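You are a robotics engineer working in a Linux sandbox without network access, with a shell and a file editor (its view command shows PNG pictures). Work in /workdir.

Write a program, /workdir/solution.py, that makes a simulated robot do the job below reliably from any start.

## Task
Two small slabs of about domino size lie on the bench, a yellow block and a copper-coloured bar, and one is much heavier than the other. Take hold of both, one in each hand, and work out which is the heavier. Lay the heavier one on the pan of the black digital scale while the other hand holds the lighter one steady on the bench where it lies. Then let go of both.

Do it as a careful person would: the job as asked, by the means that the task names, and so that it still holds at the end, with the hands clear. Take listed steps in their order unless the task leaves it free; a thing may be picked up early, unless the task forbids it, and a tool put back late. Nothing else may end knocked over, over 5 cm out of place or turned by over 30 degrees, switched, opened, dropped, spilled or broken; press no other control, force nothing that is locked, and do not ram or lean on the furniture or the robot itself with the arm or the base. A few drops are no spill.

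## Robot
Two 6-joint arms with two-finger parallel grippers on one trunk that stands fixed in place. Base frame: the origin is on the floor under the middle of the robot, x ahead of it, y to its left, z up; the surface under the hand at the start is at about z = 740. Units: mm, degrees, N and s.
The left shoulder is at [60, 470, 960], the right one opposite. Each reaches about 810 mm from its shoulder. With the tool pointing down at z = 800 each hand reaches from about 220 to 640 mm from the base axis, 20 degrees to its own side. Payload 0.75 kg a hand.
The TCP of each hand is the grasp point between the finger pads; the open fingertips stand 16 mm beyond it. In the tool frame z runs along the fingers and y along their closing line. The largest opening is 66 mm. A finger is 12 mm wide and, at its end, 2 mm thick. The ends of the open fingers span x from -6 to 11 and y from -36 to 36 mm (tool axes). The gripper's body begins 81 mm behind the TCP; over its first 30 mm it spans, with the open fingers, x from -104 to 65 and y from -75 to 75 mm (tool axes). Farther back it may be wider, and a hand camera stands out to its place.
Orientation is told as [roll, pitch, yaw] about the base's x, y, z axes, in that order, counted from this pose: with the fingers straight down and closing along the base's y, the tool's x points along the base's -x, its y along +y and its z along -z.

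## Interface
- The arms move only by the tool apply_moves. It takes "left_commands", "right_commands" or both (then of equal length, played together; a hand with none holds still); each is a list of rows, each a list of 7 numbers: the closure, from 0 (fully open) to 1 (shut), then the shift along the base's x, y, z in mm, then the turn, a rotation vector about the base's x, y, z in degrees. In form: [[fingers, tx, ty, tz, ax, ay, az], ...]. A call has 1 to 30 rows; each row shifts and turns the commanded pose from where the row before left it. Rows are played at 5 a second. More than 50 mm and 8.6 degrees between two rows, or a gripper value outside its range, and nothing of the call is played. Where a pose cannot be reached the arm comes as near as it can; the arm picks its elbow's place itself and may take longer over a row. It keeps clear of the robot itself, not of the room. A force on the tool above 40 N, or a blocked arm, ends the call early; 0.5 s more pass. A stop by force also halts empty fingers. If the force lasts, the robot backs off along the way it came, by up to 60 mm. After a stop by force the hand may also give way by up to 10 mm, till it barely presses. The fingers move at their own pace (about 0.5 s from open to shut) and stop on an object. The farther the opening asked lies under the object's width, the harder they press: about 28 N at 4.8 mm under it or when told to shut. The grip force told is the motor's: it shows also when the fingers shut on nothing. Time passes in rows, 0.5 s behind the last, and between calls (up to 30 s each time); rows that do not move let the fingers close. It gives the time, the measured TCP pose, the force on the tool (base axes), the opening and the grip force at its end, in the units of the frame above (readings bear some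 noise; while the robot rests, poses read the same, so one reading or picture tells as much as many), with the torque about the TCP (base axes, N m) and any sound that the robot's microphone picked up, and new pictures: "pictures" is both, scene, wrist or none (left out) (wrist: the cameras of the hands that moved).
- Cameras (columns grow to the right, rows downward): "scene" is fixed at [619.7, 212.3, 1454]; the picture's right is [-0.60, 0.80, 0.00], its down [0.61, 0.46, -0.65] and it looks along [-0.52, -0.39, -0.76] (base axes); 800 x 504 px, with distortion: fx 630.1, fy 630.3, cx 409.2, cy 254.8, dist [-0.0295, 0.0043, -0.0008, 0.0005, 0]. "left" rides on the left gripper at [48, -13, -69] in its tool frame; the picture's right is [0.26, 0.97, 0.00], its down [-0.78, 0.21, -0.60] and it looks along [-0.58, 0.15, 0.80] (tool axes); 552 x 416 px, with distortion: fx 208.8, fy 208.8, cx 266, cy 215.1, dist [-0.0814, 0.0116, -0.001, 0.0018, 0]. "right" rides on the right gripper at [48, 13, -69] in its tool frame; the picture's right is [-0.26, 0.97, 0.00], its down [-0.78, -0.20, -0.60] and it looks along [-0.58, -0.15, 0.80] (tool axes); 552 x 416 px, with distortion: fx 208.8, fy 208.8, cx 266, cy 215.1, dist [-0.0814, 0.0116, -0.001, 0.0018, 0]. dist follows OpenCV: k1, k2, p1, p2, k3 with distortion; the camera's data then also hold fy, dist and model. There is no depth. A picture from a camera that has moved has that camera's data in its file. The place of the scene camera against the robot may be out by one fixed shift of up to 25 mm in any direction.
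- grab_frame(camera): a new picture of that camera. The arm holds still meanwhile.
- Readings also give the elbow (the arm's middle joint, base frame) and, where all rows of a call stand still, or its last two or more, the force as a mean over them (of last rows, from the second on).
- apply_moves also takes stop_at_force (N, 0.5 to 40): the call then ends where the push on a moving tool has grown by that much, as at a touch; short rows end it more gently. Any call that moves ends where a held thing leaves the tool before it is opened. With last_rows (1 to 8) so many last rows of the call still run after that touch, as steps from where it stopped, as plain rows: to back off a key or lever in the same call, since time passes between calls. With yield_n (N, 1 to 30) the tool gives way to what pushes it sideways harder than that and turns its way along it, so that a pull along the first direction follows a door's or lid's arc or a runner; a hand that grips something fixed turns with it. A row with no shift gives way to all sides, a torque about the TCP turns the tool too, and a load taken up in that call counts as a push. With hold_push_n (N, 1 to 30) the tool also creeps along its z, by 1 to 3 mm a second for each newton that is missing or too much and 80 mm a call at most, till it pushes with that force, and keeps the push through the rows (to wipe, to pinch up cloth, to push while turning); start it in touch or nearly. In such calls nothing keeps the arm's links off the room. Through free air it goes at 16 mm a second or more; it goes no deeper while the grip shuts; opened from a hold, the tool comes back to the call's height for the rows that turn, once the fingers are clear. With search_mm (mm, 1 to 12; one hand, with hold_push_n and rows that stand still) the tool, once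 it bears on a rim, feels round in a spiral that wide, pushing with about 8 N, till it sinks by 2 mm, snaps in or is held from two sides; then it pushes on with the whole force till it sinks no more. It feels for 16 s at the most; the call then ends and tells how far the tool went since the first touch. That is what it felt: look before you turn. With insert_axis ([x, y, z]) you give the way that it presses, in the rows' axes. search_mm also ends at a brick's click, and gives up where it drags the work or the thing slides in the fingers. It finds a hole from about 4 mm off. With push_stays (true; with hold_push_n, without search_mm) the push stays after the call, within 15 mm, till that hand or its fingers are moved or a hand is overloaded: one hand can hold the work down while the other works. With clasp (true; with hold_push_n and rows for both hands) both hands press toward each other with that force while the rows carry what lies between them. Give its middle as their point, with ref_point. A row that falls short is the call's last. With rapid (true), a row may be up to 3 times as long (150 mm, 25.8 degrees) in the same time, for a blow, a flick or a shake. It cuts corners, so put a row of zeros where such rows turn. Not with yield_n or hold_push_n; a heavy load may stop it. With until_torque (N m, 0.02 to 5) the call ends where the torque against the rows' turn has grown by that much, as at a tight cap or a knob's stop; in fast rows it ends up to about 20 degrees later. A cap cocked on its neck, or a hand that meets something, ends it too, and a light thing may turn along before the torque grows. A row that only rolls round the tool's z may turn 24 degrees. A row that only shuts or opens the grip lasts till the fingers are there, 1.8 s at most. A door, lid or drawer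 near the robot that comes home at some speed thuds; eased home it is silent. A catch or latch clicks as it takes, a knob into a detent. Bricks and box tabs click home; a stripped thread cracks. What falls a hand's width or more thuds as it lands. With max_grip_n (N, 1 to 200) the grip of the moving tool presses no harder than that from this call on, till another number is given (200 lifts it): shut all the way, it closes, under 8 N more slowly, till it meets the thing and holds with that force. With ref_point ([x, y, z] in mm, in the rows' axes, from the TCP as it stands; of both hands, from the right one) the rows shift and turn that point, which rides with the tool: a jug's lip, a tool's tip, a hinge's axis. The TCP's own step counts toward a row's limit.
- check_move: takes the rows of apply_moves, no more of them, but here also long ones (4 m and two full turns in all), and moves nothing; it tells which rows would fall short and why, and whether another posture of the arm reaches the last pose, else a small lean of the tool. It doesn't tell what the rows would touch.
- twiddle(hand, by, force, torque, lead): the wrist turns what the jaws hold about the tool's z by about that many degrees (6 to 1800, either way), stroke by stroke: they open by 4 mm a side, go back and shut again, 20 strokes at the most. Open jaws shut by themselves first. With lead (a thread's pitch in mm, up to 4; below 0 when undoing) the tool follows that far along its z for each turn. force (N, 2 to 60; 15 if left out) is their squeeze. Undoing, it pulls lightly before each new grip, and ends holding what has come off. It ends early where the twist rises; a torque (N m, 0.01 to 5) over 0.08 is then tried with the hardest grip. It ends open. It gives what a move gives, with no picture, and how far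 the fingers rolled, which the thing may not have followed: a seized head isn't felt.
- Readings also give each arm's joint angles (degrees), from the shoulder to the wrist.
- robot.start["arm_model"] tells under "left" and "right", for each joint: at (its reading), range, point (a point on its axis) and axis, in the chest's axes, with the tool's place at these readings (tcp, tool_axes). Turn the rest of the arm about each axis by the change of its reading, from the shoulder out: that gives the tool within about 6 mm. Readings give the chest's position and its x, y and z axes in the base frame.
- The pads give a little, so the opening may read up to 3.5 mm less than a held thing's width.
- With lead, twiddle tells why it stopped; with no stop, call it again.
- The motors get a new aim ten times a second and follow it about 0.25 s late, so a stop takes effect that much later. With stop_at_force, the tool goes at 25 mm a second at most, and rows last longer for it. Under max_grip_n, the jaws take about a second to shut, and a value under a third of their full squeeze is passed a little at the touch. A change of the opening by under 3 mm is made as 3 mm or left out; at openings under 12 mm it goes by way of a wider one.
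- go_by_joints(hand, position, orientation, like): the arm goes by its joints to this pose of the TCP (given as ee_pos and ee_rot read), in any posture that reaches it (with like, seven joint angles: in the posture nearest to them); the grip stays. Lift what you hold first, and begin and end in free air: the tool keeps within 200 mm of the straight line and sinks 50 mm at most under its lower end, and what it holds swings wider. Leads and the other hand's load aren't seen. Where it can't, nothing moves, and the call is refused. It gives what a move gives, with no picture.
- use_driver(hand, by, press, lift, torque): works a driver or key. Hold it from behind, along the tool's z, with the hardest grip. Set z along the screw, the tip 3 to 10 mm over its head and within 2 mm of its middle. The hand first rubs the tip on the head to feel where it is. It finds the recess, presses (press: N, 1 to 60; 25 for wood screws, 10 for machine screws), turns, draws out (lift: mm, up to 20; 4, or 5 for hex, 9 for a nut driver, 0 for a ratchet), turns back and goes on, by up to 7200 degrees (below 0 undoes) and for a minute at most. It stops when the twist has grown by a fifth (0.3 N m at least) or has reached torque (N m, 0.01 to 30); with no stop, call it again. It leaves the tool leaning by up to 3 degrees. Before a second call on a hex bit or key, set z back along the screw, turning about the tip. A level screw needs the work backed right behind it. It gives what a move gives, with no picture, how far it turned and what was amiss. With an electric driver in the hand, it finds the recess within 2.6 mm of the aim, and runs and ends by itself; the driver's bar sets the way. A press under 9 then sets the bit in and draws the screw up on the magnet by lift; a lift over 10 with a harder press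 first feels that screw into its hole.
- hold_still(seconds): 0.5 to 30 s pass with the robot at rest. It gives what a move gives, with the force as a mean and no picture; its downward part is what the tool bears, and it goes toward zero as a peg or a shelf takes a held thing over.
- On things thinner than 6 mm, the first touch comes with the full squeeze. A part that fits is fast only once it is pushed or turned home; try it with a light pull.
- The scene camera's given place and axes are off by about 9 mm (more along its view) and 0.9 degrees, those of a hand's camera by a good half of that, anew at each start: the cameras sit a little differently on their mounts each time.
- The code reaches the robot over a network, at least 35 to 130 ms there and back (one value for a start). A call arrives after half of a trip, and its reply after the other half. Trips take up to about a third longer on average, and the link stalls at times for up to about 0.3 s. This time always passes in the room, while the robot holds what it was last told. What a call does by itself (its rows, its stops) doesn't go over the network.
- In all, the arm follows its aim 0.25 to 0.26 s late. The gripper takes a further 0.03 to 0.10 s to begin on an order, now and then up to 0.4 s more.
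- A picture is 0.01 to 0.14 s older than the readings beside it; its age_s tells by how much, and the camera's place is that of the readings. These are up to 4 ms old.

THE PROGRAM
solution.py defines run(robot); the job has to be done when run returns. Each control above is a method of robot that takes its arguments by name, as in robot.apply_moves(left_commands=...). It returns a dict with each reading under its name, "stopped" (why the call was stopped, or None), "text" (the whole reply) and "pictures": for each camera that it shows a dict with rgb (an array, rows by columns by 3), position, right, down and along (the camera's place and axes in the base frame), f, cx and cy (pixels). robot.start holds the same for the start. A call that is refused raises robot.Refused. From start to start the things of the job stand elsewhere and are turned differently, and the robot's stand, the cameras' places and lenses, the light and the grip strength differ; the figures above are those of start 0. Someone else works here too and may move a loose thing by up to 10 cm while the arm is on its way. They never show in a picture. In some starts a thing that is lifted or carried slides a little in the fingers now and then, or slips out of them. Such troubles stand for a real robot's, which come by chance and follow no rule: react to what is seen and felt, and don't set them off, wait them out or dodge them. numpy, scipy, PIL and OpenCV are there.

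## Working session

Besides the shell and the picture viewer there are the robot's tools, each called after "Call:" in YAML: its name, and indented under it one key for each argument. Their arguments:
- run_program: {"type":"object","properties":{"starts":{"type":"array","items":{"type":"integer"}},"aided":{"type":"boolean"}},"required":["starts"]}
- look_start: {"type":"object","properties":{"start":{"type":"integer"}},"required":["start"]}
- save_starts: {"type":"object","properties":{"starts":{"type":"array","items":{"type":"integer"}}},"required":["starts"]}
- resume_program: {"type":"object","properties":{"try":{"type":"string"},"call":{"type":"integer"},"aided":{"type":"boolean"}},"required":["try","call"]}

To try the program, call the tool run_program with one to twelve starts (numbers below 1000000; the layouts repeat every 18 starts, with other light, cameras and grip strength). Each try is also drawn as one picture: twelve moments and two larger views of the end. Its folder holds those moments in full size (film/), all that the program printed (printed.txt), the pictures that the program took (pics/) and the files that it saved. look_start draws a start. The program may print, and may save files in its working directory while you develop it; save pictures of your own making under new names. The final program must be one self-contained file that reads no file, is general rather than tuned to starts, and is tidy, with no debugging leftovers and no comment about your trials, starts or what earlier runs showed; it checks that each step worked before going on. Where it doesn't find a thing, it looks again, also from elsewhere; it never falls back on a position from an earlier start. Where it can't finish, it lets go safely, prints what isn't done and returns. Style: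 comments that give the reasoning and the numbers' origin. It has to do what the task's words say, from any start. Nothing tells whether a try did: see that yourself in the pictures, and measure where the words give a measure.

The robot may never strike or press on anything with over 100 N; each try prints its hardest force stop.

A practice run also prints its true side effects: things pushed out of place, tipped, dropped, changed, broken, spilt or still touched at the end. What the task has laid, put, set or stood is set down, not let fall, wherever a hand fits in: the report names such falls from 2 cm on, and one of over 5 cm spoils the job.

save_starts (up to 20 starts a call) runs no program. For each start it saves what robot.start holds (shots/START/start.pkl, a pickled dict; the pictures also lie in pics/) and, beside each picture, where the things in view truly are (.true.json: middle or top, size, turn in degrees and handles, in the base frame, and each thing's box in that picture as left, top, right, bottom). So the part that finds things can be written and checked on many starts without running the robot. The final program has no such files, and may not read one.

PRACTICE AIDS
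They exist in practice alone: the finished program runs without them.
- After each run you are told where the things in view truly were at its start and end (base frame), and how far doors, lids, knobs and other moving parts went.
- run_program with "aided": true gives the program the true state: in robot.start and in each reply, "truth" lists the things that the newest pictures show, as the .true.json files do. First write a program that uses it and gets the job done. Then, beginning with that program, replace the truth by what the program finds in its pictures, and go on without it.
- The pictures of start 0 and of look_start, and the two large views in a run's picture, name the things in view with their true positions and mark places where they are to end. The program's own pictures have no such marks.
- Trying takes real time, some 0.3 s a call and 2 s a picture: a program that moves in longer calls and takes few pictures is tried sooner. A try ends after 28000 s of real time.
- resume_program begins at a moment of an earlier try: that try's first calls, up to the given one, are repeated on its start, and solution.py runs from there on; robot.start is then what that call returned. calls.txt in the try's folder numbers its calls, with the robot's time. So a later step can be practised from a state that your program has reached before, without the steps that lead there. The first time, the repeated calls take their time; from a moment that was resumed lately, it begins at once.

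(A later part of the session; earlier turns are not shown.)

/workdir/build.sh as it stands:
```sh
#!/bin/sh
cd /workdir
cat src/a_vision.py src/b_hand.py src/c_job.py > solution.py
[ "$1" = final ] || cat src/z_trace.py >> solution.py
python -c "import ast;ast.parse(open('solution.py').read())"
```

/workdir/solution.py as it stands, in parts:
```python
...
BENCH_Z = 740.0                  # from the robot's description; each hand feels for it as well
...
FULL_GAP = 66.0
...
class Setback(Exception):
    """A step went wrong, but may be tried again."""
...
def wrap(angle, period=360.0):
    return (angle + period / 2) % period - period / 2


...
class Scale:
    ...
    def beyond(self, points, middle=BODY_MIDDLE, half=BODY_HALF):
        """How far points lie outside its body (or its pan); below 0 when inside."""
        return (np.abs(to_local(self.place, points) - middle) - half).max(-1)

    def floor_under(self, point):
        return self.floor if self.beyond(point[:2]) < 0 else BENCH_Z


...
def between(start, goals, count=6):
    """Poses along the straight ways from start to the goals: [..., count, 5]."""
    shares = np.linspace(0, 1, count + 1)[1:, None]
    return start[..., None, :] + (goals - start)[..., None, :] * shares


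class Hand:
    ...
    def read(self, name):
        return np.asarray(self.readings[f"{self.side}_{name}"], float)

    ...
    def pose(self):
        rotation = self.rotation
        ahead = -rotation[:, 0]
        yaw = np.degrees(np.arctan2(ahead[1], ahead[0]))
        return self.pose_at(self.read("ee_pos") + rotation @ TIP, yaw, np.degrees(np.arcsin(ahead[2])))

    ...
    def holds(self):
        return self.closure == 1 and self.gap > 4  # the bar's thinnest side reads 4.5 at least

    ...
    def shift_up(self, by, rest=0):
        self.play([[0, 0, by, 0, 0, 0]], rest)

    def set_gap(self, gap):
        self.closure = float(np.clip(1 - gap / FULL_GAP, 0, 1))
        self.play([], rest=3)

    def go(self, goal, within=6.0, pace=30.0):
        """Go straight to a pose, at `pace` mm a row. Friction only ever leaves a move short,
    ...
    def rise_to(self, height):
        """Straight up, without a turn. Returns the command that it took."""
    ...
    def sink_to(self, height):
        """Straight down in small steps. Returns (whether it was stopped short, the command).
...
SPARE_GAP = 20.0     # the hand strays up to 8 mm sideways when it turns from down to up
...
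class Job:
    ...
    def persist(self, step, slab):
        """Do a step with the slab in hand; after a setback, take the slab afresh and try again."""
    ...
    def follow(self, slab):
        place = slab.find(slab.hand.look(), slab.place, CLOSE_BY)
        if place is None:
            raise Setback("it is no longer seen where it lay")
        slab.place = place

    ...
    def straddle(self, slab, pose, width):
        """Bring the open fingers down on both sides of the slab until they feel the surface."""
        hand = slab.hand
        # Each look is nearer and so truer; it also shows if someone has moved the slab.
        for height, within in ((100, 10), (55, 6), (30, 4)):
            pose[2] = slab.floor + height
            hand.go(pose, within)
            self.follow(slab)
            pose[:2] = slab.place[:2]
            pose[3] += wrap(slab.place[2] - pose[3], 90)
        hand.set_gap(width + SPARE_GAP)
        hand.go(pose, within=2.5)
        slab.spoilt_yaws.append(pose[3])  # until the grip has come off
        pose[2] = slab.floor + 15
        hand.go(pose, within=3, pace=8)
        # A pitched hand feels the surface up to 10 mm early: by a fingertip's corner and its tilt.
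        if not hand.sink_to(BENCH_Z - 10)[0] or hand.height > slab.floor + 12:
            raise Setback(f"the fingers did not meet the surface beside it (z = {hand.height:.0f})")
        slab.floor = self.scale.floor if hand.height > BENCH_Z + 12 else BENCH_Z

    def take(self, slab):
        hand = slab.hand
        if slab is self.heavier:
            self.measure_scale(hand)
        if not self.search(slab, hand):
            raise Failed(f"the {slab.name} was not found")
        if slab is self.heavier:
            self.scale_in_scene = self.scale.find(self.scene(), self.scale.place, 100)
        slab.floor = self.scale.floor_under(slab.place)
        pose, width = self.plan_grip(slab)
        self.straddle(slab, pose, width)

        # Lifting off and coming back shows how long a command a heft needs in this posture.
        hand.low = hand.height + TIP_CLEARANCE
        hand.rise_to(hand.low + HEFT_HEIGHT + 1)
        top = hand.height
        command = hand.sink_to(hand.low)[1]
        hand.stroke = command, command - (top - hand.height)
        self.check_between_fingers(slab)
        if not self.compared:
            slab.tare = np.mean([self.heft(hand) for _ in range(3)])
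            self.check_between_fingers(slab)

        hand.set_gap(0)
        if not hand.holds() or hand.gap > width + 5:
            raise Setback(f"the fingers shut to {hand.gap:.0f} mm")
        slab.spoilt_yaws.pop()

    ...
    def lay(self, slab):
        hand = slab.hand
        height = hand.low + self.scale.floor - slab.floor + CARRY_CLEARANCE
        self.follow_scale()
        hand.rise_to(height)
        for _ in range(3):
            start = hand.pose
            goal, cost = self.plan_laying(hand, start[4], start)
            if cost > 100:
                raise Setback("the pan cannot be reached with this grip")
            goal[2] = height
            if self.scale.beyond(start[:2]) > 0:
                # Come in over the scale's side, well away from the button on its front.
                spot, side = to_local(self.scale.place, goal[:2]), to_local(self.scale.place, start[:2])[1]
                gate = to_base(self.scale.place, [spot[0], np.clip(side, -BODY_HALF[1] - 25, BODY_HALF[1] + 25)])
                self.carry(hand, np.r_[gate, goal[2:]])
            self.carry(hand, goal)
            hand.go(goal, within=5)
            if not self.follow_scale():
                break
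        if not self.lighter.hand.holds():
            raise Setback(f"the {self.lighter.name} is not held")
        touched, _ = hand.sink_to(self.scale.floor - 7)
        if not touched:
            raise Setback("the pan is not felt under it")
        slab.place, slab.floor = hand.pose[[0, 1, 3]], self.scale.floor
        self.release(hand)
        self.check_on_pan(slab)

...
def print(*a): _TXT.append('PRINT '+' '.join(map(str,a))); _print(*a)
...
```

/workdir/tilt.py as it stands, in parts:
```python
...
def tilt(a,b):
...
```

```bash
cd /workdir && for r in 010_start209 010_start231 010_start222 010_start207; do echo == $r; grep -n "follow_scale\| r n" runs/$r/trace.txt | awk '/follow_scale/{f=1} f' | sed 's/^[0-9]*: *//; s/, 0.0, 0.0, 0.0\]/]/; s/, /,/g; s/d\[0.0,0.0,/dz[/; s/rot\[[^]]*\] //' | grep -v "dz\[-1.6\|dz\[-0.8" | head -32 | cut -c1-130; done
```

```text
== 010_start209
follow_scale() = False
#269 t251.3 r n2 g1.00 dz[32.8] -> tip[324.9,-152.7,759.3] F[3.6,2.3,-10.4] gap12.9 
#270 t252.1 r n1 g1.00 dz[18.8] -> tip[324.3,-153.7,777.0] F[-0.3,-2.8,-10.6] gap12.9 
#271 t253.2 r n3 g1.00 d[30.7,29.2,1.2,0.5,0.3,6.7] -> tip[356.7,-118.2,794.1] F[-9.4,-9.8,2.0] gap12.9 
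#272 t254.2 r n2 g1.00 d[-1.9,-6.0,-15.9] -> tip[357.3,-122.1,782.1] F[0.0,2.8,5.5] gap12.9 
#273 t255.3 r n3 g1.00 d[28.4,27.7,-3.8,-1.8,1.0,6.2] -> tip[381.9,-96.9,774.0] F[-10.3,-9.9,3.0] gap12.9 
#274 t256.9 r n4 g1.00 d[34.0,31.6,4.2,0.1,-0.2,6.6] -> tip[415.9,-65.6,775.4] F[-10.8,-11.5,2.4] gap12.9 
#275 t258.0 r n3 g1.00 d[1.4,41.1,2.8] -> tip[420.1,-27.7,777.2] F[-12.4,-15.6,3.1] gap12.9 
#276 t259.2 r n3 g1.00 d[-1.4,44.4,1.0] -> tip[418.2,17.8,777.3] F[-13.8,-20.0,2.1] gap12.9 
follow_scale() = False
#295 t272.9 r n1 g1.00 dz[2.0] -> tip[421.4,22.6,763.8] F[0.8,-0.1,10.8] gap12.9 
#296 t273.7 r n1 g1.00 dz[2.0] -> tip[421.4,22.7,763.9] F[-4.0,-5.8,9.2] gap12.9 
#297 t274.4 r n1 g1.00 dz[2.0] -> tip[421.4,22.8,763.9] F[-5.3,-6.4,7.7] gap12.9 
#298 t275.2 r n1 g1.00 dz[2.0] -> tip[421.4,22.7,763.9] F[7.4,9.5,6.4] gap12.9 
#299 t275.9 r n1 g1.00 dz[2.0] -> tip[421.2,22.5,763.9] F[-4.0,-5.3,4.7] gap12.9 
#300 t276.7 r n1 g1.00 dz[2.0] -> tip[420.1,21.1,764.3] F[-8.5,-11.4,2.6] gap12.9 
#301 t277.4 r n1 g1.00 dz[2.0] -> tip[419.7,20.6,764.3] F[-3.4,-5.4,2.4] gap12.9 
#302 t278.2 r n1 g1.00 dz[2.0] -> tip[419.6,20.7,764.3] F[4.2,4.8,0.4] gap12.9 
#303 t279.5 r n3 g0.50 dz[0.0] -> tip[418.4,18.8,763.7] F[-2.2,-2.9,1.0] gap32.9 
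#304 t280.5 r n2 g0.50 dz[30.0] -> tip[413.4,12.1,769.3] F[-0.7,0.3,-9.4] gap32.9 
#305 t281.2 r n1 g0.50 dz[24.4] -> tip[414.5,13.8,793.0] F[-0.4,0.4,-8.5] gap32.9 
#306 t282.6 r n3 g0.00 dz[0.0] -> tip[414.8,14.3,796.1] F[-0.6,-0.6,-8.6] gap65.8 
#308 t284.1 r n4 g0.00 dz[81.9] -> tip[418.3,18.9,874.7] F[1.0,2.3,-8.1] gap65.8 
#309 t284.9 r n1 g0.00 dz[3.3] -> tip[418.3,18.7,878.1] F[1.3,0.1,-8.2] gap65.8 
#310 t286.4 r n5 g0.00 d[-114.0,6.7,39.8,4.1,-2.7,8.6] -> tip[308.6,29.8,927.8] F[10.9,20.9,1.4] gap65.8 
#312 t287.8 r n3 g0.00 d[3.3,24.1,-79.8] -> tip[312.2,51.1,870.6] F[0.9,-0.7,5.0] gap65.8 
#313 t288.5 r n1 g0.00 d[0.2,3.6,-22.5,-2.5,1.4,0.7] -> tip[311.2,52.5,845.0] F[-9.2,-18.7,-0.7] gap65.8 
#315 t289.7 r n2 g0.00 dz[33.0] -> tip[310.2,51.0,858.0] F[-1.5,-4.7,-7.4] gap65.8 
#316 t290.4 r n1 g0.00 dz[20.0] -> tip[310.1,50.6,870.2] F[1.5,0.8,-9.2] gap65.8 
#317 t291.2 r n1 g0.00 dz[7.8] -> tip[310.4,51.1,878.6] F[1.1,0.9,-8.5] gap65.8 
#318 t292.3 r n3 g0.00 dz[61.4] -> tip[311.7,55.0,941.3] F[0.4,0.2,-7.8] gap65.8 
#319 t295.5 r n13 g0.00 d[-8.4,-384.0,48.5,-6.8,10.9,-63.9] -> tip[301.9,-326.7,1017.3] F[10.7,7.9,1.7] gap65.8 
== 010_start231
follow_scale() = False
#194 t198.4 r n2 g1.00 dz[33.4] -> tip[393.4,-266.1,763.1] F[4.0,3.7,-10.7] gap13.1 
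#195 t199.2 r n1 g1.00 dz[14.6] -> tip[392.3,-267.4,776.2] F[-2.0,-0.1,-10.5] gap13.1 
#196 t200.0 r n1 g1.00 dz[3.0] -> tip[392.2,-267.5,778.8] F[-1.5,-0.3,-11.2] gap13.1 
#197 t201.2 r n3 g1.00 d[25.1,27.0,-1.1,2.3,-0.7,20.6] -> tip[420.0,-236.9,791.8] F[-10.3,-6.1,3.8] gap13.1 
#198 t202.0 r n1 g1.00 d[-2.4,-2.4,-14.1] -> tip[423.0,-234.4,781.4] F[2.7,2.5,5.3] gap13.1 
#199 t203.2 r n3 g1.00 d[20.4,23.4,-3.7,-2.1,1.1,19.7] -> tip[438.2,-214.0,774.4] F[-11.5,-7.9,3.1] gap13.1 
#200 t204.5 r n3 g1.00 d[30.3,30.7,3.2,-0.1,-0.6,20.4] -> tip[469.3,-182.5,776.9] F[-12.5,-7.7,2.9] gap13.1 
#201 t205.7 r n3 g1.00 d[24.8,27.4,0.7,-0.1,-0.3,19.8] -> tip[492.1,-153.8,776.1] F[-15.2,-8.4,2.5] gap13.1 
#202 t207.0 r n3 g1.00 d[-2.6,36.2,1.5] -> tip[492.1,-119.8,775.6] F[-15.8,-11.9,2.4] gap13.1 
#203 t208.2 r n3 g1.00 d[-5.3,38.4,2.0] -> tip[486.6,-82.6,777.2] F[-15.8,-13.4,3.0] gap13.1 
#204 t209.4 r n3 g1.00 d[-2.4,37.4,0.4] -> tip[484.7,-45.3,776.6] F[-17.1,-17.3,1.3] gap13.1 
follow_scale() = False
#225 t225.7 r n1 g1.00 dz[2.0] -> tip[488.4,-41.5,759.0] F[-12.7,-10.7,8.8] gap13.1 
#226 t226.5 r n1 g1.00 dz[2.0] -> tip[488.4,-41.4,759.0] F[-0.3,0.8,7.9] gap13.1 
#227 t227.3 r n1 g1.00 dz[2.0] -> tip[488.4,-41.4,759.0] F[0.7,0.2,5.3] gap13.1 
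#228 t228.1 r n1 g1.00 dz[2.0] -> tip[488.3,-41.5,759.0] F[0.9,0.7,3.7] gap13.1 
#229 t228.9 r n1 g1.00 dz[2.0] -> tip[487.6,-42.0,759.0] F[-6.6,-5.3,3.4] gap13.1 
#230 t229.7 r n1 g1.00 dz[2.0] -> tip[487.2,-42.3,759.0] F[-6.6,-7.1,2.7] gap13.1 
#231 t230.5 r n1 g1.00 dz[2.0] -> tip[486.8,-42.7,759.0] F[1.5,1.8,0.3] gap13.1 
#232 t232.1 r n3 g0.50 dz[0.0] -> tip[485.4,-44.1,758.8] F[-2.2,-2.8,2.2] gap32.9 
#233 t233.1 r n2 g0.50 dz[30.0] -> tip[479.7,-49.4,764.5] F[2.5,2.6,-8.2] gap32.9 
#234 t234.1 r n1 g0.50 dz[24.3] -> tip[479.4,-49.4,787.7] F[2.6,1.6,-9.2] gap32.9 
#235 t235.5 r n3 g0.00 dz[0.0] -> tip[479.9,-49.6,788.8] F[1.7,1.7,-8.2] gap66.0 
#237 t237.2 r n4 g0.00 dz[89.2] -> tip[484.1,-45.4,876.9] F[0.4,-0.6,-9.1] gap66.0 
#238 t238.8 r n5 g0.00 d[-119.3,-28.7,41.0,2.5,-2.6,-7.7] -> tip[371.2,-70.9,931.9] F[12.1,15.4,0.5] gap66.0 
#239 t239.6 r n1 g0.00 d[-5.5,-2.7,-13.9] -> tip[364.3,-73.6,920.4] F[11.5,14.1,-0.3] gap66.0 
#241 t241.1 r n3 g0.00 d[20.4,20.7,-72.4] -> tip[380.2,-55.3,861.8] F[-10.2,-12.6,1.9] gap66.0 
#242 t241.9 r n1 g0.00 d[5.0,2.7,-13.8,-1.1,2.0,-0.2] -> tip[385.3,-51.5,848.3] F[-11.9,-13.8,1.2] gap66.0 
#244 t243.1 r n2 g0.00 dz[29.7] -> tip[383.1,-54.7,856.1] F[-0.7,-0.4,-8.9] gap66.0 
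#245 t243.9 r n1 g0.00 dz[21.9] -> tip[384.3,-54.0,876.2] F[-0.7,1.6,-8.7] gap66.0 
#246 t244.7 r n1 g0.00 dz[3.0] -> tip[384.6,-53.7,879.8] F[-0.2,-0.2,-9.2] gap66.0 
== 010_start222
follow_scale() = False
#261 t258.5 r n2 g1.00 dz[34.3] -> tip[355.2,-202.9,757.1] F[-1.7,-0.6,-9.8] gap12.9 
#262 t259.3 r n1 g1.00 dz[15.8] -> tip[355.9,-202.7,772.2] F[-1.2,-0.1,-9.7] gap12.9 
#263 t260.5 r n3 g1.00 d[16.6,27.0,0.7,-0.2,-1.9,-6.1] -> tip[376.8,-174.2,787.7] F[-9.6,-9.7,2.9] gap14.1 
#264 t261.4 r n2 g1.00 d[-3.8,-1.6,-14.8] -> tip[377.7,-174.6,786.5] F[-3.1,-3.9,-1.1] gap0.0 stopped in row 1 (right hand): the h
#265 t262.8 r n3 g0.70 dz[0.0] -> tip[377.0,-173.8,786.7] F[2.8,3.2,-0.1] gap20.1 
#266 t263.8 r n2 g0.70 dz[30.0] -> tip[373.1,-177.1,804.7] F[-0.4,-0.6,-8.7] gap20.1 
#267 t264.6 r n1 g0.70 dz[12.0] -> tip[373.9,-176.1,816.4] F[-0.5,0.0,-9.2] gap20.1 
#268 t265.6 r n2 g0.70 dz[43.6] -> tip[374.8,-174.3,859.2] F[0.3,0.5,-9.6] gap20.1 
#269 t267.1 r n3 g0.00 dz[0.0] -> tip[375.0,-174.6,861.1] F[-0.1,1.0,-7.7] gap65.7 
#270 t267.9 r n1 g0.00 dz[16.9] -> tip[374.8,-173.5,876.6] F[0.3,0.0,-9.3] gap65.7 
#271 t269.7 r n6 g0.00 d[-94.8,126.5,41.3,7.0,-1.7,-18.0] -> tip[284.9,-47.6,928.3] F[-5.7,-10.6,-3.1] gap65.7 
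#273 t271.2 r n3 g0.00 d[12.4,20.0,-80.3] -> tip[297.6,-25.0,853.7] F[-2.8,-3.0,4.9] gap65.7 
#275 t272.2 r n1 g0.00 dz[24.3] -> tip[296.2,-30.4,854.6] F[0.3,0.0,-8.7] gap65.7 
#276 t273.0 r n1 g0.00 dz[23.4] -> tip[297.2,-29.2,878.8] F[-0.2,0.3,-6.9] gap65.7 
#277 t274.8 r n6 g0.00 d[62.6,-162.1,21.1,1.7,1.1,-19.3] -> tip[360.6,-185.9,912.6] F[10.1,11.5,-0.6] gap65.7 
#280 t277.6 r n8 g0.00 d[-46.4,20.2,-13.3,3.3,-10.3,-50.3] -> tip[316.8,-171.2,911.2] F[-3.2,-11.2,-0.7] gap65.7 
#283 t281.4 r n13 g0.00 d[93.0,-22.5,-70.3,-10.0,14.4,86.0] -> tip[402.3,-190.3,840.2] F[-10.7,-7.8,0.8] gap65.7 
#285 t282.6 r n2 g0.00 d[-28.3,3.8,-45.2] -> tip[380.1,-187.7,798.8] F[3.1,1.4,5.9] gap65.7 
#286 t283.3 r n1 g0.00 d[-6.1,1.2,-3.8] -> tip[373.2,-187.0,793.6] F[3.2,2.0,5.4] gap65.7 
#288 t284.3 r n1 g0.00 d[0.1,7.8,-23.6] -> tip[370.3,-183.6,768.2] F[-8.0,-6.7,5.4] gap65.7 
#289 t285.1 r n1 g0.00 d[2.8,4.4,1.8,0.0,-0.9,2.1] -> tip[372.6,-177.1,770.0] F[-8.3,-7.7,4.5] gap65.7 
#291 t286.6 r n3 g0.48 dz[0.0] -> tip[372.6,-175.7,769.8] F[-8.9,-6.8,3.6] gap33.6 
#292 t287.6 r n2 g0.48 d[2.0,-1.0,-14.8] -> tip[372.6,-176.1,754.1] F[-8.9,-6.0,6.2] gap33.6 
#306 t298.6 r n1 g0.48 dz[10.0] -> tip[374.2,-175.2,737.1] F[1.3,2.4,-2.9] gap33.3 
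#307 t299.4 r n1 g0.48 dz[10.3] -> tip[370.7,-178.8,739.6] F[5.3,4.6,-8.9] gap33.6 
#308 t300.2 r n1 g0.48 dz[7.8] -> tip[370.4,-178.8,746.7] F[3.9,4.4,-9.6] gap33.6 
#309 t301.0 r n1 g0.48 dz[-3.0] -> tip[370.5,-178.8,747.1] F[6.7,6.5,-7.0] gap33.6 
#310 t301.8 r n1 g0.48 dz[-3.0] -> tip[371.8,-178.2,747.5] F[5.0,4.4,-1.9] gap33.6 
#311 t302.6 r n1 g0.48 dz[-3.0] -> tip[373.0,-177.2,747.8] F[-0.5,-1.9,0.7] gap33.6 
#322 t311.2 r n3 g1.00 dz[0.0] -> tip[375.8,-175.6,738.5] F[-1.5,-3.3,4.5] gap12.9 
follow_scale() = False
== 010_start207
follow_scale() = False
#279 t277.2 r n2 g1.00 dz[34.0] -> tip[322.6,-96.5,761.3] F[2.5,6.7,-8.1] gap13.0 
#280 t278.0 r n1 g1.00 dz[15.2] -> tip[322.2,-97.8,774.2] F[0.2,-1.2,-9.0] gap13.0 
#281 t278.7 r n1 g1.00 dz[3.0] -> tip[322.0,-97.4,777.0] F[0.4,1.3,-9.6] gap13.0 
#282 t279.9 r n3 g1.00 d[37.7,7.3,-0.4,1.4,-0.8,21.6] -> tip[359.2,-85.0,777.7] F[7.5,16.5,-7.7] gap12.8 
#283 t281.3 r n4 g1.00 d[40.0,5.0,-1.2,-0.7,-1.2,21.4] -> tip[399.9,-80.1,776.1] F[6.5,13.1,-8.4] gap12.8 
#284 t282.5 r n3 g1.00 d[38.8,9.7,0.4,0.2,-1.0,20.3] -> tip[436.7,-67.2,785.2] F[-7.9,-9.5,2.0] gap12.8 
#285 t283.7 r n3 g1.00 d[41.6,7.1,-8.6,-0.7,-0.6,20.4] -> tip[478.5,-56.1,780.3] F[-13.0,-12.9,2.5] gap12.8 
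#286 t284.8 r n3 g1.00 d[0.0,39.6,-3.7] -> tip[480.5,-18.2,775.9] F[-13.6,-15.0,3.2] gap12.8 
#287 t286.0 r n3 g1.00 d[-2.1,41.5,0.7] -> tip[478.5,22.7,775.5] F[-14.7,-17.8,2.7] gap12.8 
follow_scale() = False
#303 t298.2 r n1 g1.00 dz[2.0] -> tip[481.5,27.1,766.9] F[-14.4,-15.9,10.4] gap12.8 
#304 t299.0 r n1 g1.00 dz[2.0] -> tip[481.5,27.2,767.0] F[-13.3,-17.2,7.8] gap12.8 
#305 t299.8 r n1 g1.00 dz[2.0] -> tip[481.6,27.2,767.0] F[-3.2,-4.6,5.2] gap12.8 
#306 t300.5 r n1 g1.00 dz[2.0] -> tip[481.5,27.2,767.0] F[-2.3,-3.9,3.3] gap12.8 
#307 t301.3 r n1 g1.00 dz[2.0] -> tip[481.4,27.1,767.0] F[-1.0,-1.5,3.2] gap12.8 
#308 t302.1 r n1 g1.00 dz[2.0] -> tip[481.3,26.9,767.0] F[3.1,3.0,1.8] gap12.8 
#309 t302.9 r n1 g1.00 dz[2.0] -> tip[481.0,26.6,767.0] F[6.0,6.1,0.0] gap12.8 
#310 t305.1 r n3 g0.50 dz[0.0] -> tip[480.7,25.8,766.1] F[-4.7,-7.2,-0.1] gap32.8 
#311 t306.1 r n2 g0.50 dz[30.0] -> tip[474.7,19.2,771.5] F[1.3,1.6,-8.7] gap32.8 
#312 t306.9 r n1 g0.50 dz[24.7] -> tip[475.2,20.1,795.3] F[-1.9,-2.6,-8.3] gap32.8 
#313 t308.2 r n3 g0.00 dz[0.0] -> tip[476.2,20.7,798.3] F[3.9,4.1,-7.2] gap65.8 
#315 t309.8 r n4 g0.00 dz[79.7] -> tip[477.6,23.0,874.4] F[-1.8,-2.5,-8.0] gap65.8 
#316 t310.6 r n1 g0.00 dz[3.6] -> tip[477.3,22.7,876.9] F[-1.1,-1.9,-9.4] gap65.8 
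#317 t312.0 r n4 g0.00 d[-92.7,1.1,41.7,-7.6,4.3,7.2] -> tip[389.2,26.7,929.9] F[13.8,20.2,0.3] gap65.8 
#319 t313.4 r n3 g0.00 d[6.9,20.6,-82.1,2.5,-1.5,0.5] -> tip[393.1,46.9,870.7] F[3.1,4.5,5.2] gap65.8 
#320 t314.1 r n1 g0.00 d[3.3,1.1,-22.7] -> tip[394.3,49.4,848.7] F[1.8,4.9,6.0] gap65.8 
#322 t315.3 r n2 g0.00 dz[29.3] -> tip[392.0,44.8,853.0] F[-4.7,-6.4,-5.1] gap65.8 
#323 t316.1 r n1 g0.00 dz[25.0] -> tip[392.6,45.1,870.9] F[-2.0,-1.3,-7.8] gap65.8 
#324 t316.9 r n1 g0.00 dz[7.1] -> tip[392.8,45.5,877.2] F[-1.1,-1.5,-9.4] gap65.8 
#325 t318.1 r n3 g0.00 dz[62.8] -> tip[394.9,47.9,940.2] F[-0.5,-2.1,-8.8] gap65.8 
#326 t321.4 r n14 g0.00 d[-90.1,-374.7,50.0,-10.7,19.4,-57.3] -> tip[306.5,-324.8,1020.9] F[10.1,6.4,3.4] gap65.8 
```

```bash
cd /workdir && cp -r src src_bak_010 && python - <<'E'
import re
p='src/a_vision.py'; s=open(p).read()
s=s.replace('''    def floor_under(self, point):
        return self.floor if self.beyond(point[:2]) < 0 else BENCH_Z
''','''    def floor_under(self, point, reach=0.0):
        """The highest surface within reach of the point."""
        return self.floor if self.beyond(point[:2]) < reach else BENCH_Z
''')
open(p,'w').write(s)
p='src/c_job.py'; s=open(p).read()
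old=s[s.index("        hand = slab.hand\n        # Each look is nearer"):s.index("    def take(self, slab):")]
new='''        hand = slab.hand
        # Beside the scale a finger may come down on its edge, so heights are counted from that.
        top = self.scale.floor_under(pose, reach=FULL_GAP / 2 + 5)
        # Each look is nearer and so truer; it also shows if someone has moved the slab.
        for height, within in ((100, 10), (55, 6), (30, 4)):
            pose[2] = top + height
            hand.go(pose, within)
            self.follow(slab)
            pose[:2] = slab.place[:2]
            pose[3] += wrap(slab.place[2] - pose[3], 90)
        hand.set_gap(width + SPARE_GAP)
        hand.go(pose, within=2.5)
        slab.spoilt_yaws.append(pose[3])  # until the grip has come off
        pose[2] = top + 15
        hand.go(pose, within=3, pace=8)
        # A pitched hand feels the surface up to 10 mm early: by a fingertip's corner and its tilt.
        if not hand.sink_to(BENCH_Z - 10)[0] or hand.height > top + 12:
            raise Setback(f"the fingers did not meet the surface beside it (z = {hand.height:.0f})")
        slab.floor = self.scale.floor if hand.height > BENCH_Z + 12 else BENCH_Z

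'''
s=s.replace(old,new)
s=s.replace('''        hand.rise_to(height)
        for _ in range(3):
''','''        hand.rise_to(height)
        hand.shift_up(-hand.stroke[1] / 2)  # else it springs up by the slack as it starts sideways
        for _ in range(3):
''')
s=s.replace('''        if not self.lighter.hand.holds():
            raise Setback(f"the {self.lighter.name} is not held")
''','''        if not self.lighter.hand.holds():
            self.persist(self.steady, self.lighter)
''')
open(p,'w').write(s)
E
cat > src/z_drop.py <<'E'


# ---- development test: let the bar fall once near the scale's edge (not part of the final program)
_carry=Job.carry; _state={}
def _drop_carry(self,hand,goal):
    if _state.get('done') or self.scale.beyond(goal[:2])>0: return _carry(self,hand,goal)
    _state['done']=True
    rng=np.random.default_rng(int(abs(self.robot.start['left_contact_force'][0]*1000+self.robot.start['pictures']['scene']['position'][0]*10)))
    want=rng.uniform(-14,20)
    start=hand.pose
    way=between(start,goal,60)
    k=int(np.argmin(np.abs(self.scale.beyond(way[:,:2])-want)))
    hand.go(way[k],within=3,pace=10)
    print('TESTDROP at %.0f mm beyond, yaw to scale %.0f'%(self.scale.beyond(hand.pose[:2]),wrap(hand.pose[3]-self.scale.place[2],180)))
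    hand.set_gap(hand.gap+6); hand.closure=1.0
    raise Setback('test drop')
Job.carry=_drop_carry
E
./build.sh && cat src/z_drop.py >> solution.py && python -c "import ast;ast.parse(open('/workdir/solution.py').read())"
```

```text
(no output)
```

Call:
run_program:
  starts: [240,241,242,243,244,245,246,247]

```text
start 240: the program ran to its end; ended at 461 s after 529 calls; force stops 0; side effects: none; picture: runs/011_start240/film.png
truly, at the start (base frame, mm): beeswax block middle [300.0, 241.0, 747.0], turned 96.0 degrees; copper ingot middle [365.0, -192.0, 744.0], turned 79.0 degrees; kitchen scale pan top [390.0, 0.0, 758.0], turned -90.0 degrees; kitchen scale tare button middle [286.0, -55.0, 759.0], slid to -0.0 (shut 0.0, open 2.0); kitchen scale middle [372.0, 0.0, 749.0], turned -90.0 degrees; water bottle middle [638.0, -393.0, 899.0], turned 90.0 degrees; long plastic wrapper middle [655.0, -213.0, 743.0], its own corners [[694.0, -363.0, 746.0], [638.0, -60.0, 740.0], [613.0, -64.0, 742.0], [669.0, -366.0, 740.0]], 100% lying open; brass filigree ornament middle [697.0, -190.0, 749.0], turned 82.0 degrees; desk lamp middle [591.0, 490.0, 968.0], turned 90.0 degrees; flat file middle [728.0, -336.0, 748.0], turned 90.0 degrees; red and yellow snack bag middle [713.0, -31.0, 753.0]; steel parts cup middle [702.0, 320.0, 758.0], turned 90.0 degrees; borax bag middle [779.0, -176.0, 745.0]; black pin vice middle [720.0, -429.0, 752.0], turned 90.0 degrees; crumpled tissue middle [799.0, -111.0, 745.0], its own corners [[820.0, -172.0, 740.0], [860.0, -108.0, 750.0], [781.0, -51.0, 742.0], [736.0, -109.0, 740.0]], 92% lying open
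truly, at the end (base frame, mm): beeswax block middle [301.0, 241.0, 747.0], turned 96.0 degrees; copper ingot middle [407.0, 5.0, 762.0], turned 47.0 degrees; kitchen scale pan top [390.0, 0.0, 758.0], turned -90.0 degrees; desk lamp middle [591.0, 490.0, 968.0], turned 90.0 degrees; lid middle [638.0, -393.0, 1053.0], turned 90.0 degrees; kitchen scale tare button middle [286.0, -55.0, 759.0], slid to -0.0 (shut 0.0, open 2.0); water bottle middle [638.0, -393.0, 899.0], turned 90.0 degrees; kitchen scale middle [372.0, 0.0, 749.0], turned -90.0 degrees
truly, parts that move: kitchen scale tare button slides from 0 (shut) to 2 (open) mm: -0 at the start, -0 to -0 on the way, -0 at the end
copper bar: it does not lie between the fingers
copper bar: the right hand lost what it held
hefted: copper bar 0.65 N, yellow block 0.17 N
TESTDROP at 17 mm beyond, yaw to scale 63
copper bar: test drop
the right hand lost what it held
copper bar: it does not lie between the fingers
done: the copper bar lies on the scale
calls 529 t 460.6

start 241: the program ran to its end; ended at 476 s after 518 calls; force stops 0; side effects: none; picture: runs/011_start241/film.png
truly, at the start (base frame, mm): beeswax block middle [399.0, 5.0, 747.0], turned 53.0 degrees; copper ingot middle [279.0, -321.0, 744.0], turned 30.0 degrees; kitchen scale pan top [408.0, -122.0, 758.0], turned -90.0 degrees; water bottle middle [588.0, -393.0, 899.0], turned 90.0 degrees; kitchen scale middle [390.0, -122.0, 749.0], turned -90.0 degrees; kitchen scale tare button middle [304.0, -177.0, 759.0], slid to -0.0 (shut 0.0, open 2.0); red and yellow snack bag middle [663.0, -31.0, 753.0]; black pin vice middle [670.0, -429.0, 752.0], turned 90.0 degrees; long plastic wrapper middle [605.0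, -213.0, 743.0], its own corners [[644.0, -363.0, 746.0], [588.0, -60.0, 740.0], [563.0, -64.0, 742.0], [619.0, -366.0, 740.0]], 100% lying open; flat file middle [678.0, -336.0, 748.0], turned 90.0 degrees; desk lamp middle [609.0, 368.0, 968.0], turned 90.0 degrees; striped tissue pack middle [743.0, 41.0, 768.0]; soldering tweezers leaf middle [698.0, -593.0, 745.0], turned to -0.0 degrees (shut 0.0, open 2.0); soldering tweezers middle [706.0, -605.0, 741.0], turned 90.0 degrees; part stripped red wire middle [744.0, -386.0, 742.0], turned 90.0 degrees
truly, at the end (base frame, mm): beeswax block middle [397.0, 6.0, 747.0], turned 53.0 degrees; copper ingot middle [398.0, -227.0, 744.0], turned -20.0 degrees; kitchen scale pan top [408.0, -122.0, 758.0], turned -90.0 degrees; kitchen scale tare button middle [304.0, -177.0, 759.0], slid to -0.0 (shut 0.0, open 2.0); lid middle [588.0, -393.0, 1053.0], turned 90.0 degrees; desk lamp middle [609.0, 368.0, 968.0], turned 90.0 degrees; water bottle middle [588.0, -393.0, 899.0], turned 90.0 degrees; kitchen scale middle [390.0, -122.0, 749.0], turned -90.0 degrees; long plastic wrapper middle [605.0, -213.0, 743.0], its own corners [[644.0, -363.0, 746.0], [588.0, -60.0, 740.0], [563.0, -64.0, 742.0], [619.0, -366.0, 740.0]], 100% lying open
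truly, parts that move: kitchen scale tare button slides from 0 (shut) to 2 (open) mm: -0 at the start, -0 to -0 on the way, -0 at the end; soldering tweezers leaf turns from 0 (shut) to 2 (open) degrees: -0 at the start, -0 to -0 on the way, -0 at the end; desk lamp switch slides from 0 (shut) to 2 (open) mm: -0 at the start, -0 to -0 on the way, -0 at the end
hefted: copper bar 0.64 N, yellow block 0.12 N
TESTDROP at 12 mm beyond, yaw to scale -56
copper bar: test drop
the right hand lost what it held
copper bar: the right hand lost what it held
copper bar: the right hand lost what it held
copper bar: the right hand lost what it held
copper bar: the right hand lost what it held
copper bar: the right hand lost what it held
no success with the copper bar in 6 tries
not done: lay the heavier on the scale; let go of the lighter
calls 518 t 475.8

start 242: the program ran to its end; ended at 367 s after 369 calls; force stops 0; side effects: none; picture: runs/011_start242/film.png
truly, at the start (base frame, mm): beeswax block middle [301.0, 179.0, 747.0], turned 145.0 degrees; copper ingot middle [297.0, -227.0, 744.0], turned 51.0 degrees; kitchen scale pan top [458.0, -42.0, 758.0], turned -90.0 degrees; kitchen scale tare button middle [354.0, -97.0, 759.0], slid to -0.0 (shut 0.0, open 2.0); kitchen scale middle [440.0, -42.0, 749.0], turned -90.0 degrees; lid middle [638.0, -343.0, 1053.0], turned 90.0 degrees; desk lamp middle [659.0, 448.0, 968.0], turned 90.0 degrees; red and yellow snack bag middle [713.0, 19.0, 753.0]; water bottle middle [638.0, -343.0, 899.0], turned 90.0 degrees; long plastic wrapper middle [655.0, -163.0, 743.0], its own corners [[694.0, -313.0, 746.0], [638.0, -10.0, 740.0], [613.0, -14.0, 742.0], [669.0, -316.0, 740.0]], 100% lying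 open; striped tissue pack middle [793.0, 91.0, 768.0]; steel parts cup middle [770.0, 278.0, 758.0], turned 90.0 degrees; desk lamp switch middle [587.0, 495.0, 762.0], slid to -0.0 (shut 0.0, open 2.0)
truly, at the end (base frame, mm): beeswax block middle [301.0, 179.0, 747.0], turned 145.0 degrees; copper ingot middle [455.0, -39.0, 762.0], turned 49.0 degrees; kitchen scale pan top [458.0, -42.0, 758.0], turned -90.0 degrees; lid middle [638.0, -343.0, 1053.0], turned 90.0 degrees; kitchen scale tare button middle [354.0, -97.0, 759.0], slid to -0.0 (shut 0.0, open 2.0); water bottle middle [638.0, -343.0, 899.0], turned 90.0 degrees; desk lamp middle [659.0, 448.0, 968.0], turned 90.0 degrees; kitchen scale middle [440.0, -42.0, 749.0], turned -90.0 degrees; desk lamp switch middle [587.0, 495.0, 762.0], slid to -0.0 (shut 0.0, open 2.0)
truly, parts that move: kitchen scale tare button slides from 0 (shut) to 2 (open) mm: -0 at the start, -0 to -0 on the way, -0 at the end; desk lamp switch slides from 0 (shut) to 2 (open) mm: -0 at the start, -0 to -0 on the way, -0 at the end
hefted: copper bar 0.57 N, yellow block 0.28 N
TESTDROP at 17 mm beyond, yaw to scale 64
copper bar: test drop
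the right hand lost what it held
done: the copper bar lies on the scale
calls 369 t 366.7

start 243: the program ran to its end; ended at 362 s after 392 calls; force stops 0; side effects: none; picture: runs/011_start243/film.png
truly, at the start (base frame, mm): beeswax block middle [460.0, 216.0, 747.0], turned 54.0 degrees; copper ingot middle [334.0, -89.0, 744.0], turned -33.0 degrees; kitchen scale pan top [508.0, 46.0, 758.0], turned -90.0 degrees; kitchen scale tare button middle [404.0, -9.0, 759.0], slid to -0.0 (shut 0.0, open 2.0); kitchen scale middle [490.0, 46.0, 749.0], turned -90.0 degrees
truly, at the end (base frame, mm): beeswax block middle [461.0, 215.0, 747.0], turned 54.0 degrees; copper ingot middle [479.0, 26.0, 762.0], turned -130.0 degrees; kitchen scale pan top [508.0, 46.0, 758.0], turned -90.0 degrees; lid middle [688.0, -393.0, 1053.0], turned 90.0 degrees; water bottle middle [688.0, -393.0, 899.0], turned 90.0 degrees; kitchen scale tare button middle [404.0, -9.0, 759.0], slid to -0.0 (shut 0.0, open 2.0); kitchen scale middle [490.0, 46.0, 749.0], turned -90.0 degrees; desk lamp middle [709.0, 536.0, 968.0], turned 90.0 degrees
truly, parts that move: kitchen scale tare button slides from 0 (shut) to 2 (open) mm: -0 at the start, -0 to -0 on the way, -0 at the end
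copper bar: it is no longer seen where it lay
hefted: copper bar 0.70 N, yellow block 0.13 N
TESTDROP at 6 mm beyond, yaw to scale 6
copper bar: test drop
the right hand lost what it held
done: the copper bar lies on the scale
calls 392 t 362.2

start 244: the program ran to its end; ended at 310 s after 331 calls; force stops 0; side effects: none; picture: runs/011_start244/film.png
truly, at the start (base frame, mm): beeswax block middle [297.0, 134.0, 747.0], turned 16.0 degrees; copper ingot middle [407.0, -282.0, 744.0], turned 29.0 degrees; kitchen scale pan top [408.0, -35.0, 758.0], turned -90.0 degrees; water bottle middle [588.0, -393.0, 899.0], turned 90.0 degrees; kitchen scale middle [390.0, -35.0, 749.0], turned -90.0 degrees; long plastic wrapper middle [605.0, -213.0, 743.0], its own corners [[644.0, -363.0, 746.0], [588.0, -60.0, 740.0], [563.0, -64.0, 742.0], [619.0, -366.0, 740.0]], 100% lying open; kitchen scale tare button middle [304.0, -90.0, 759.0], slid to -0.0 (shut 0.0, open 2.0); brass filigree ornament middle [647.0, -190.0, 749.0], turned 82.0 degrees; flat file middle [678.0, -336.0, 748.0], turned 90.0 degrees; black pin vice middle [670.0, -429.0, 752.0], turned 90.0 degrees; part stripped red wire middle [744.0, -386.0, 742.0], turned 90.0 degrees; borax bag middle [729.0, -176.0, 745.0]; thick copper wire middle [751.0, -358.0, 742.0], turned 90.0 degrees; thick copper wire middle [769.0, -363.0, 742.0], turned 90.0 degrees; red and yellow snack bag middle [663.0, -31.0, 753.0]; brass rod middle [798.0, -321.0, 741.0], turned 90.0 degrees
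truly, at the end (base frame, mm): beeswax block middle [298.0, 132.0, 747.0], turned 15.0 degrees; copper ingot middle [410.0, -36.0, 762.0], turned 67.0 degrees; kitchen scale pan top [408.0, -35.0, 758.0], turned -90.0 degrees; lid middle [588.0, -393.0, 1053.0], turned 90.0 degrees; water bottle middle [588.0, -393.0, 899.0], turned 90.0 degrees; desk lamp middle [609.0, 455.0, 968.0], turned 90.0 degrees; kitchen scale tare button middle [304.0, -90.0, 759.0], slid to -0.0 (shut 0.0, open 2.0); kitchen scale middle [390.0, -35.0, 749.0], turned -90.0 degrees; long plastic wrapper middle [605.0, -213.0, 743.0], its own corners [[644.0, -363.0, 746.0], [588.0, -60.0, 740.0], [563.0, -64.0, 742.0], [619.0, -366.0, 740.0]], 100% lying open
truly, parts that move: kitchen scale tare button slides from 0 (shut) to 2 (open) mm: -0 at the start, -0 to -0 on the way, -0 at the end; desk lamp switch slides from 0 (shut) to 2 (open) mm: -0 at the start, -0 to -0 on the way, -0 at the end
hefted: copper bar 0.56 N, yellow block 0.20 N
TESTDROP at -11 mm beyond, yaw to scale 53
copper bar: test drop
the right hand lost what it held
done: the copper bar lies on the scale
calls 331 t 309.7

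start 245: the program ran to its end; ended at 470 s after 539 calls; force stops 0; side effects: none; picture: runs/011_start245/film.png
truly, at the start (base frame, mm): beeswax block middle [469.0, 279.0, 747.0], turned -84.0 degrees; copper ingot middle [333.0, -135.0, 744.0], turned 41.0 degrees; kitchen scale pan top [424.0, 50.0, 758.0], turned -90.0 degrees; kitchen scale tare button middle [320.0, -5.0, 759.0], slid to -0.0 (shut 0.0, open 2.0); kitchen scale middle [406.0, 50.0, 749.0], turned -90.0 degrees; desk lamp middle [625.0, 540.0, 968.0], turned 90.0 degrees; lid middle [638.0, -343.0, 1053.0], turned 90.0 degrees; water bottle middle [638.0, -343.0, 899.0], turned 90.0 degrees; long plastic wrapper middle [655.0, -163.0, 743.0], its own corners [[694.0, -313.0, 746.0], [638.0, -10.0, 740.0], [613.0, -14.0, 742.0], [669.0, -316.0, 740.0]], 100% lying open; steel parts cup middle [736.0, 370.0, 758.0], turned 90.0 degrees; brass filigree ornament middle [697.0, -140.0, 749.0], turned 82.0 degrees
truly, at the end (base frame, mm): beeswax block middle [471.0, 277.0, 747.0], turned -84.0 degrees; copper ingot middle [386.0, -56.0, 744.0], turned 20.0 degrees; kitchen scale pan top [424.0, 50.0, 758.0], turned -90.0 degrees; lid middle [638.0, -343.0, 1053.0], turned 90.0 degrees; water bottle middle [638.0, -343.0, 899.0], turned 90.0 degrees; desk lamp middle [625.0, 540.0, 968.0], turned 90.0 degrees; kitchen scale middle [406.0, 50.0, 749.0], turned -90.0 degrees; kitchen scale tare button middle [320.0, -5.0, 759.0], slid to -0.0 (shut 0.0, open 2.0)
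truly, parts that move: kitchen scale tare button slides from 0 (shut) to 2 (open) mm: -0 at the start, -0 to -0 on the way, -0 at the end; torch gas knob turns from 0 (shut) to 120 (open) degrees: 0 at the start, 0 to 0 on the way, 0 at the end
hefted: copper bar 0.69 N, yellow block 0.28 N
TESTDROP at 12 mm beyond, yaw to scale 57
copper bar: test drop
the right hand lost what it held
copper bar: it does not lie between the fingers
copper bar: the right hand lost what it held
copper bar: it does not lie between the fingers
copper bar: the right hand lost what it held
copper bar: it does not lie between the fingers
no success with the copper bar in 6 tries
not done: lay the heavier on the scale; let go of the lighter
calls 539 t 470.1

start 246: the program ran to its end; ended at 396 s after 409 calls; force stops 0; side effects: none; picture: runs/011_start246/film.png
truly, at the start (base frame, mm): beeswax block middle [374.0, 53.0, 747.0], turned -106.0 degrees; copper ingot middle [278.0, -245.0, 744.0], turned -104.0 degrees; kitchen scale pan top [408.0, -97.0, 758.0], turned -90.0 degrees; water bottle middle [588.0, -393.0, 899.0], turned 90.0 degrees; lid middle [588.0, -393.0, 1053.0], turned 90.0 degrees; kitchen scale middle [390.0, -97.0, 749.0], turned -90.0 degrees; kitchen scale tare button middle [304.0, -152.0, 759.0], slid to -0.0 (shut 0.0, open 2.0); long plastic wrapper middle [605.0, -213.0, 743.0], its own corners [[644.0, -363.0, 746.0], [588.0, -60.0, 740.0], [563.0, -64.0, 742.0], [619.0, -366.0, 740.0]], 100% lying open; brass filigree ornament middle [647.0, -190.0, 749.0], turned 82.0 degrees; red and yellow snack bag middle [663.0, -31.0, 753.0]; flat file middle [678.0, -336.0, 748.0], turned 90.0 degrees; black pin vice middle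 [670.0, -429.0, 752.0], turned 90.0 degrees; desk lamp middle [609.0, 393.0, 968.0], turned 90.0 degrees; striped tissue pack middle [743.0, 41.0, 768.0]; part stripped red wire middle [744.0, -386.0, 742.0], turned 90.0 degrees; thick copper wire middle [751.0, -358.0, 742.0], turned 90.0 degrees
truly, at the end (base frame, mm): beeswax block middle [375.0, 53.0, 747.0], turned -106.0 degrees; copper ingot middle [417.0, -100.0, 762.0], turned -119.0 degrees; kitchen scale pan top [408.0, -97.0, 758.0], turned -90.0 degrees; lid middle [588.0, -393.0, 1053.0], turned 90.0 degrees; kitchen scale tare button middle [304.0, -152.0, 759.0], slid to -0.0 (shut 0.0, open 2.0); desk lamp middle [609.0, 393.0, 968.0], turned 90.0 degrees; water bottle middle [588.0, -393.0, 899.0], turned 90.0 degrees; desk lamp switch middle [537.0, 440.0, 762.0], slid to -0.0 (shut 0.0, open 2.0); kitchen scale middle [390.0, -97.0, 749.0], turned -90.0 degrees; long plastic wrapper middle [605.0, -213.0, 743.0], its own corners [[644.0, -363.0, 746.0], [588.0, -60.0, 740.0], [563.0, -64.0, 742.0], [619.0, -366.0, 740.0]], 100% lying open
truly, parts that move: kitchen scale tare button slides from 0 (shut) to 2 (open) mm: -0 at the start, -0 to -0 on the way, -0 at the end; desk lamp switch slides from 0 (shut) to 2 (open) mm: -0 at the start, -0 to -0 on the way, -0 at the end
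copper bar: it does not lie between the fingers
hefted: copper bar 0.56 N, yellow block 0.23 N
TESTDROP at -9 mm beyond, yaw to scale 76
copper bar: test drop
the right hand lost what it held
done: the copper bar lies on the scale
calls 409 t 395.6

start 247: the program ran to its end; ended at 429 s after 418 calls; force stops 0; side effects: ingot was dropped, not set down; picture: runs/011_start247/film.png
truly, at the start (base frame, mm): beeswax block middle [430.0, 243.0, 747.0], turned -41.0 degrees; copper ingot middle [467.0, -184.0, 744.0], turned -77.0 degrees; kitchen scale pan top [459.0, 0.0, 758.0], turned -90.0 degrees; kitchen scale tare button middle [355.0, -55.0, 759.0], slid to -0.0 (shut 0.0, open 2.0); kitchen scale middle [441.0, 0.0, 749.0], turned -90.0 degrees; desk lamp middle [660.0, 490.0, 968.0], turned 90.0 degrees; steel parts cup middle [771.0, 320.0, 758.0], turned 90.0 degrees; desk lamp switch middle [588.0, 537.0, 762.0], slid to -0.0 (shut 0.0, open 2.0)
truly, at the end (base frame, mm): beeswax block middle [432.0, 242.0, 747.0], turned -43.0 degrees; copper ingot middle [217.0, -5.0, 50.0], turned 128.0 degrees; kitchen scale pan top [459.0, 2.0, 758.0], turned -90.0 degrees; kitchen scale tare button middle [355.0, -53.0, 759.0], slid to -0.0 (shut 0.0, open 2.0); desk lamp middle [660.0, 490.0, 968.0], turned 90.0 degrees; desk lamp switch middle [588.0, 537.0, 762.0], slid to -0.0 (shut 0.0, open 2.0); kitchen scale middle [441.0, 2.0, 749.0], turned -90.0 degrees
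truly, parts that move: kitchen scale tare button slides from 0 (shut) to 2 (open) mm: -0 at the start, -0 to -0 on the way, -0 at the end; desk lamp switch slides from 0 (shut) to 2 (open) mm: -0 at the start, -0 to -0 on the way, -0 at the end
hefted: copper bar 0.69 N, yellow block 0.14 N
TESTDROP at 18 mm beyond, yaw to scale 51
copper bar: test drop
the right hand lost what it held
copper bar: the pan is not felt under it
the copper bar was not found
not done: lay the heavier on the scale; let go of the lighter
calls 418 t 428.7
```

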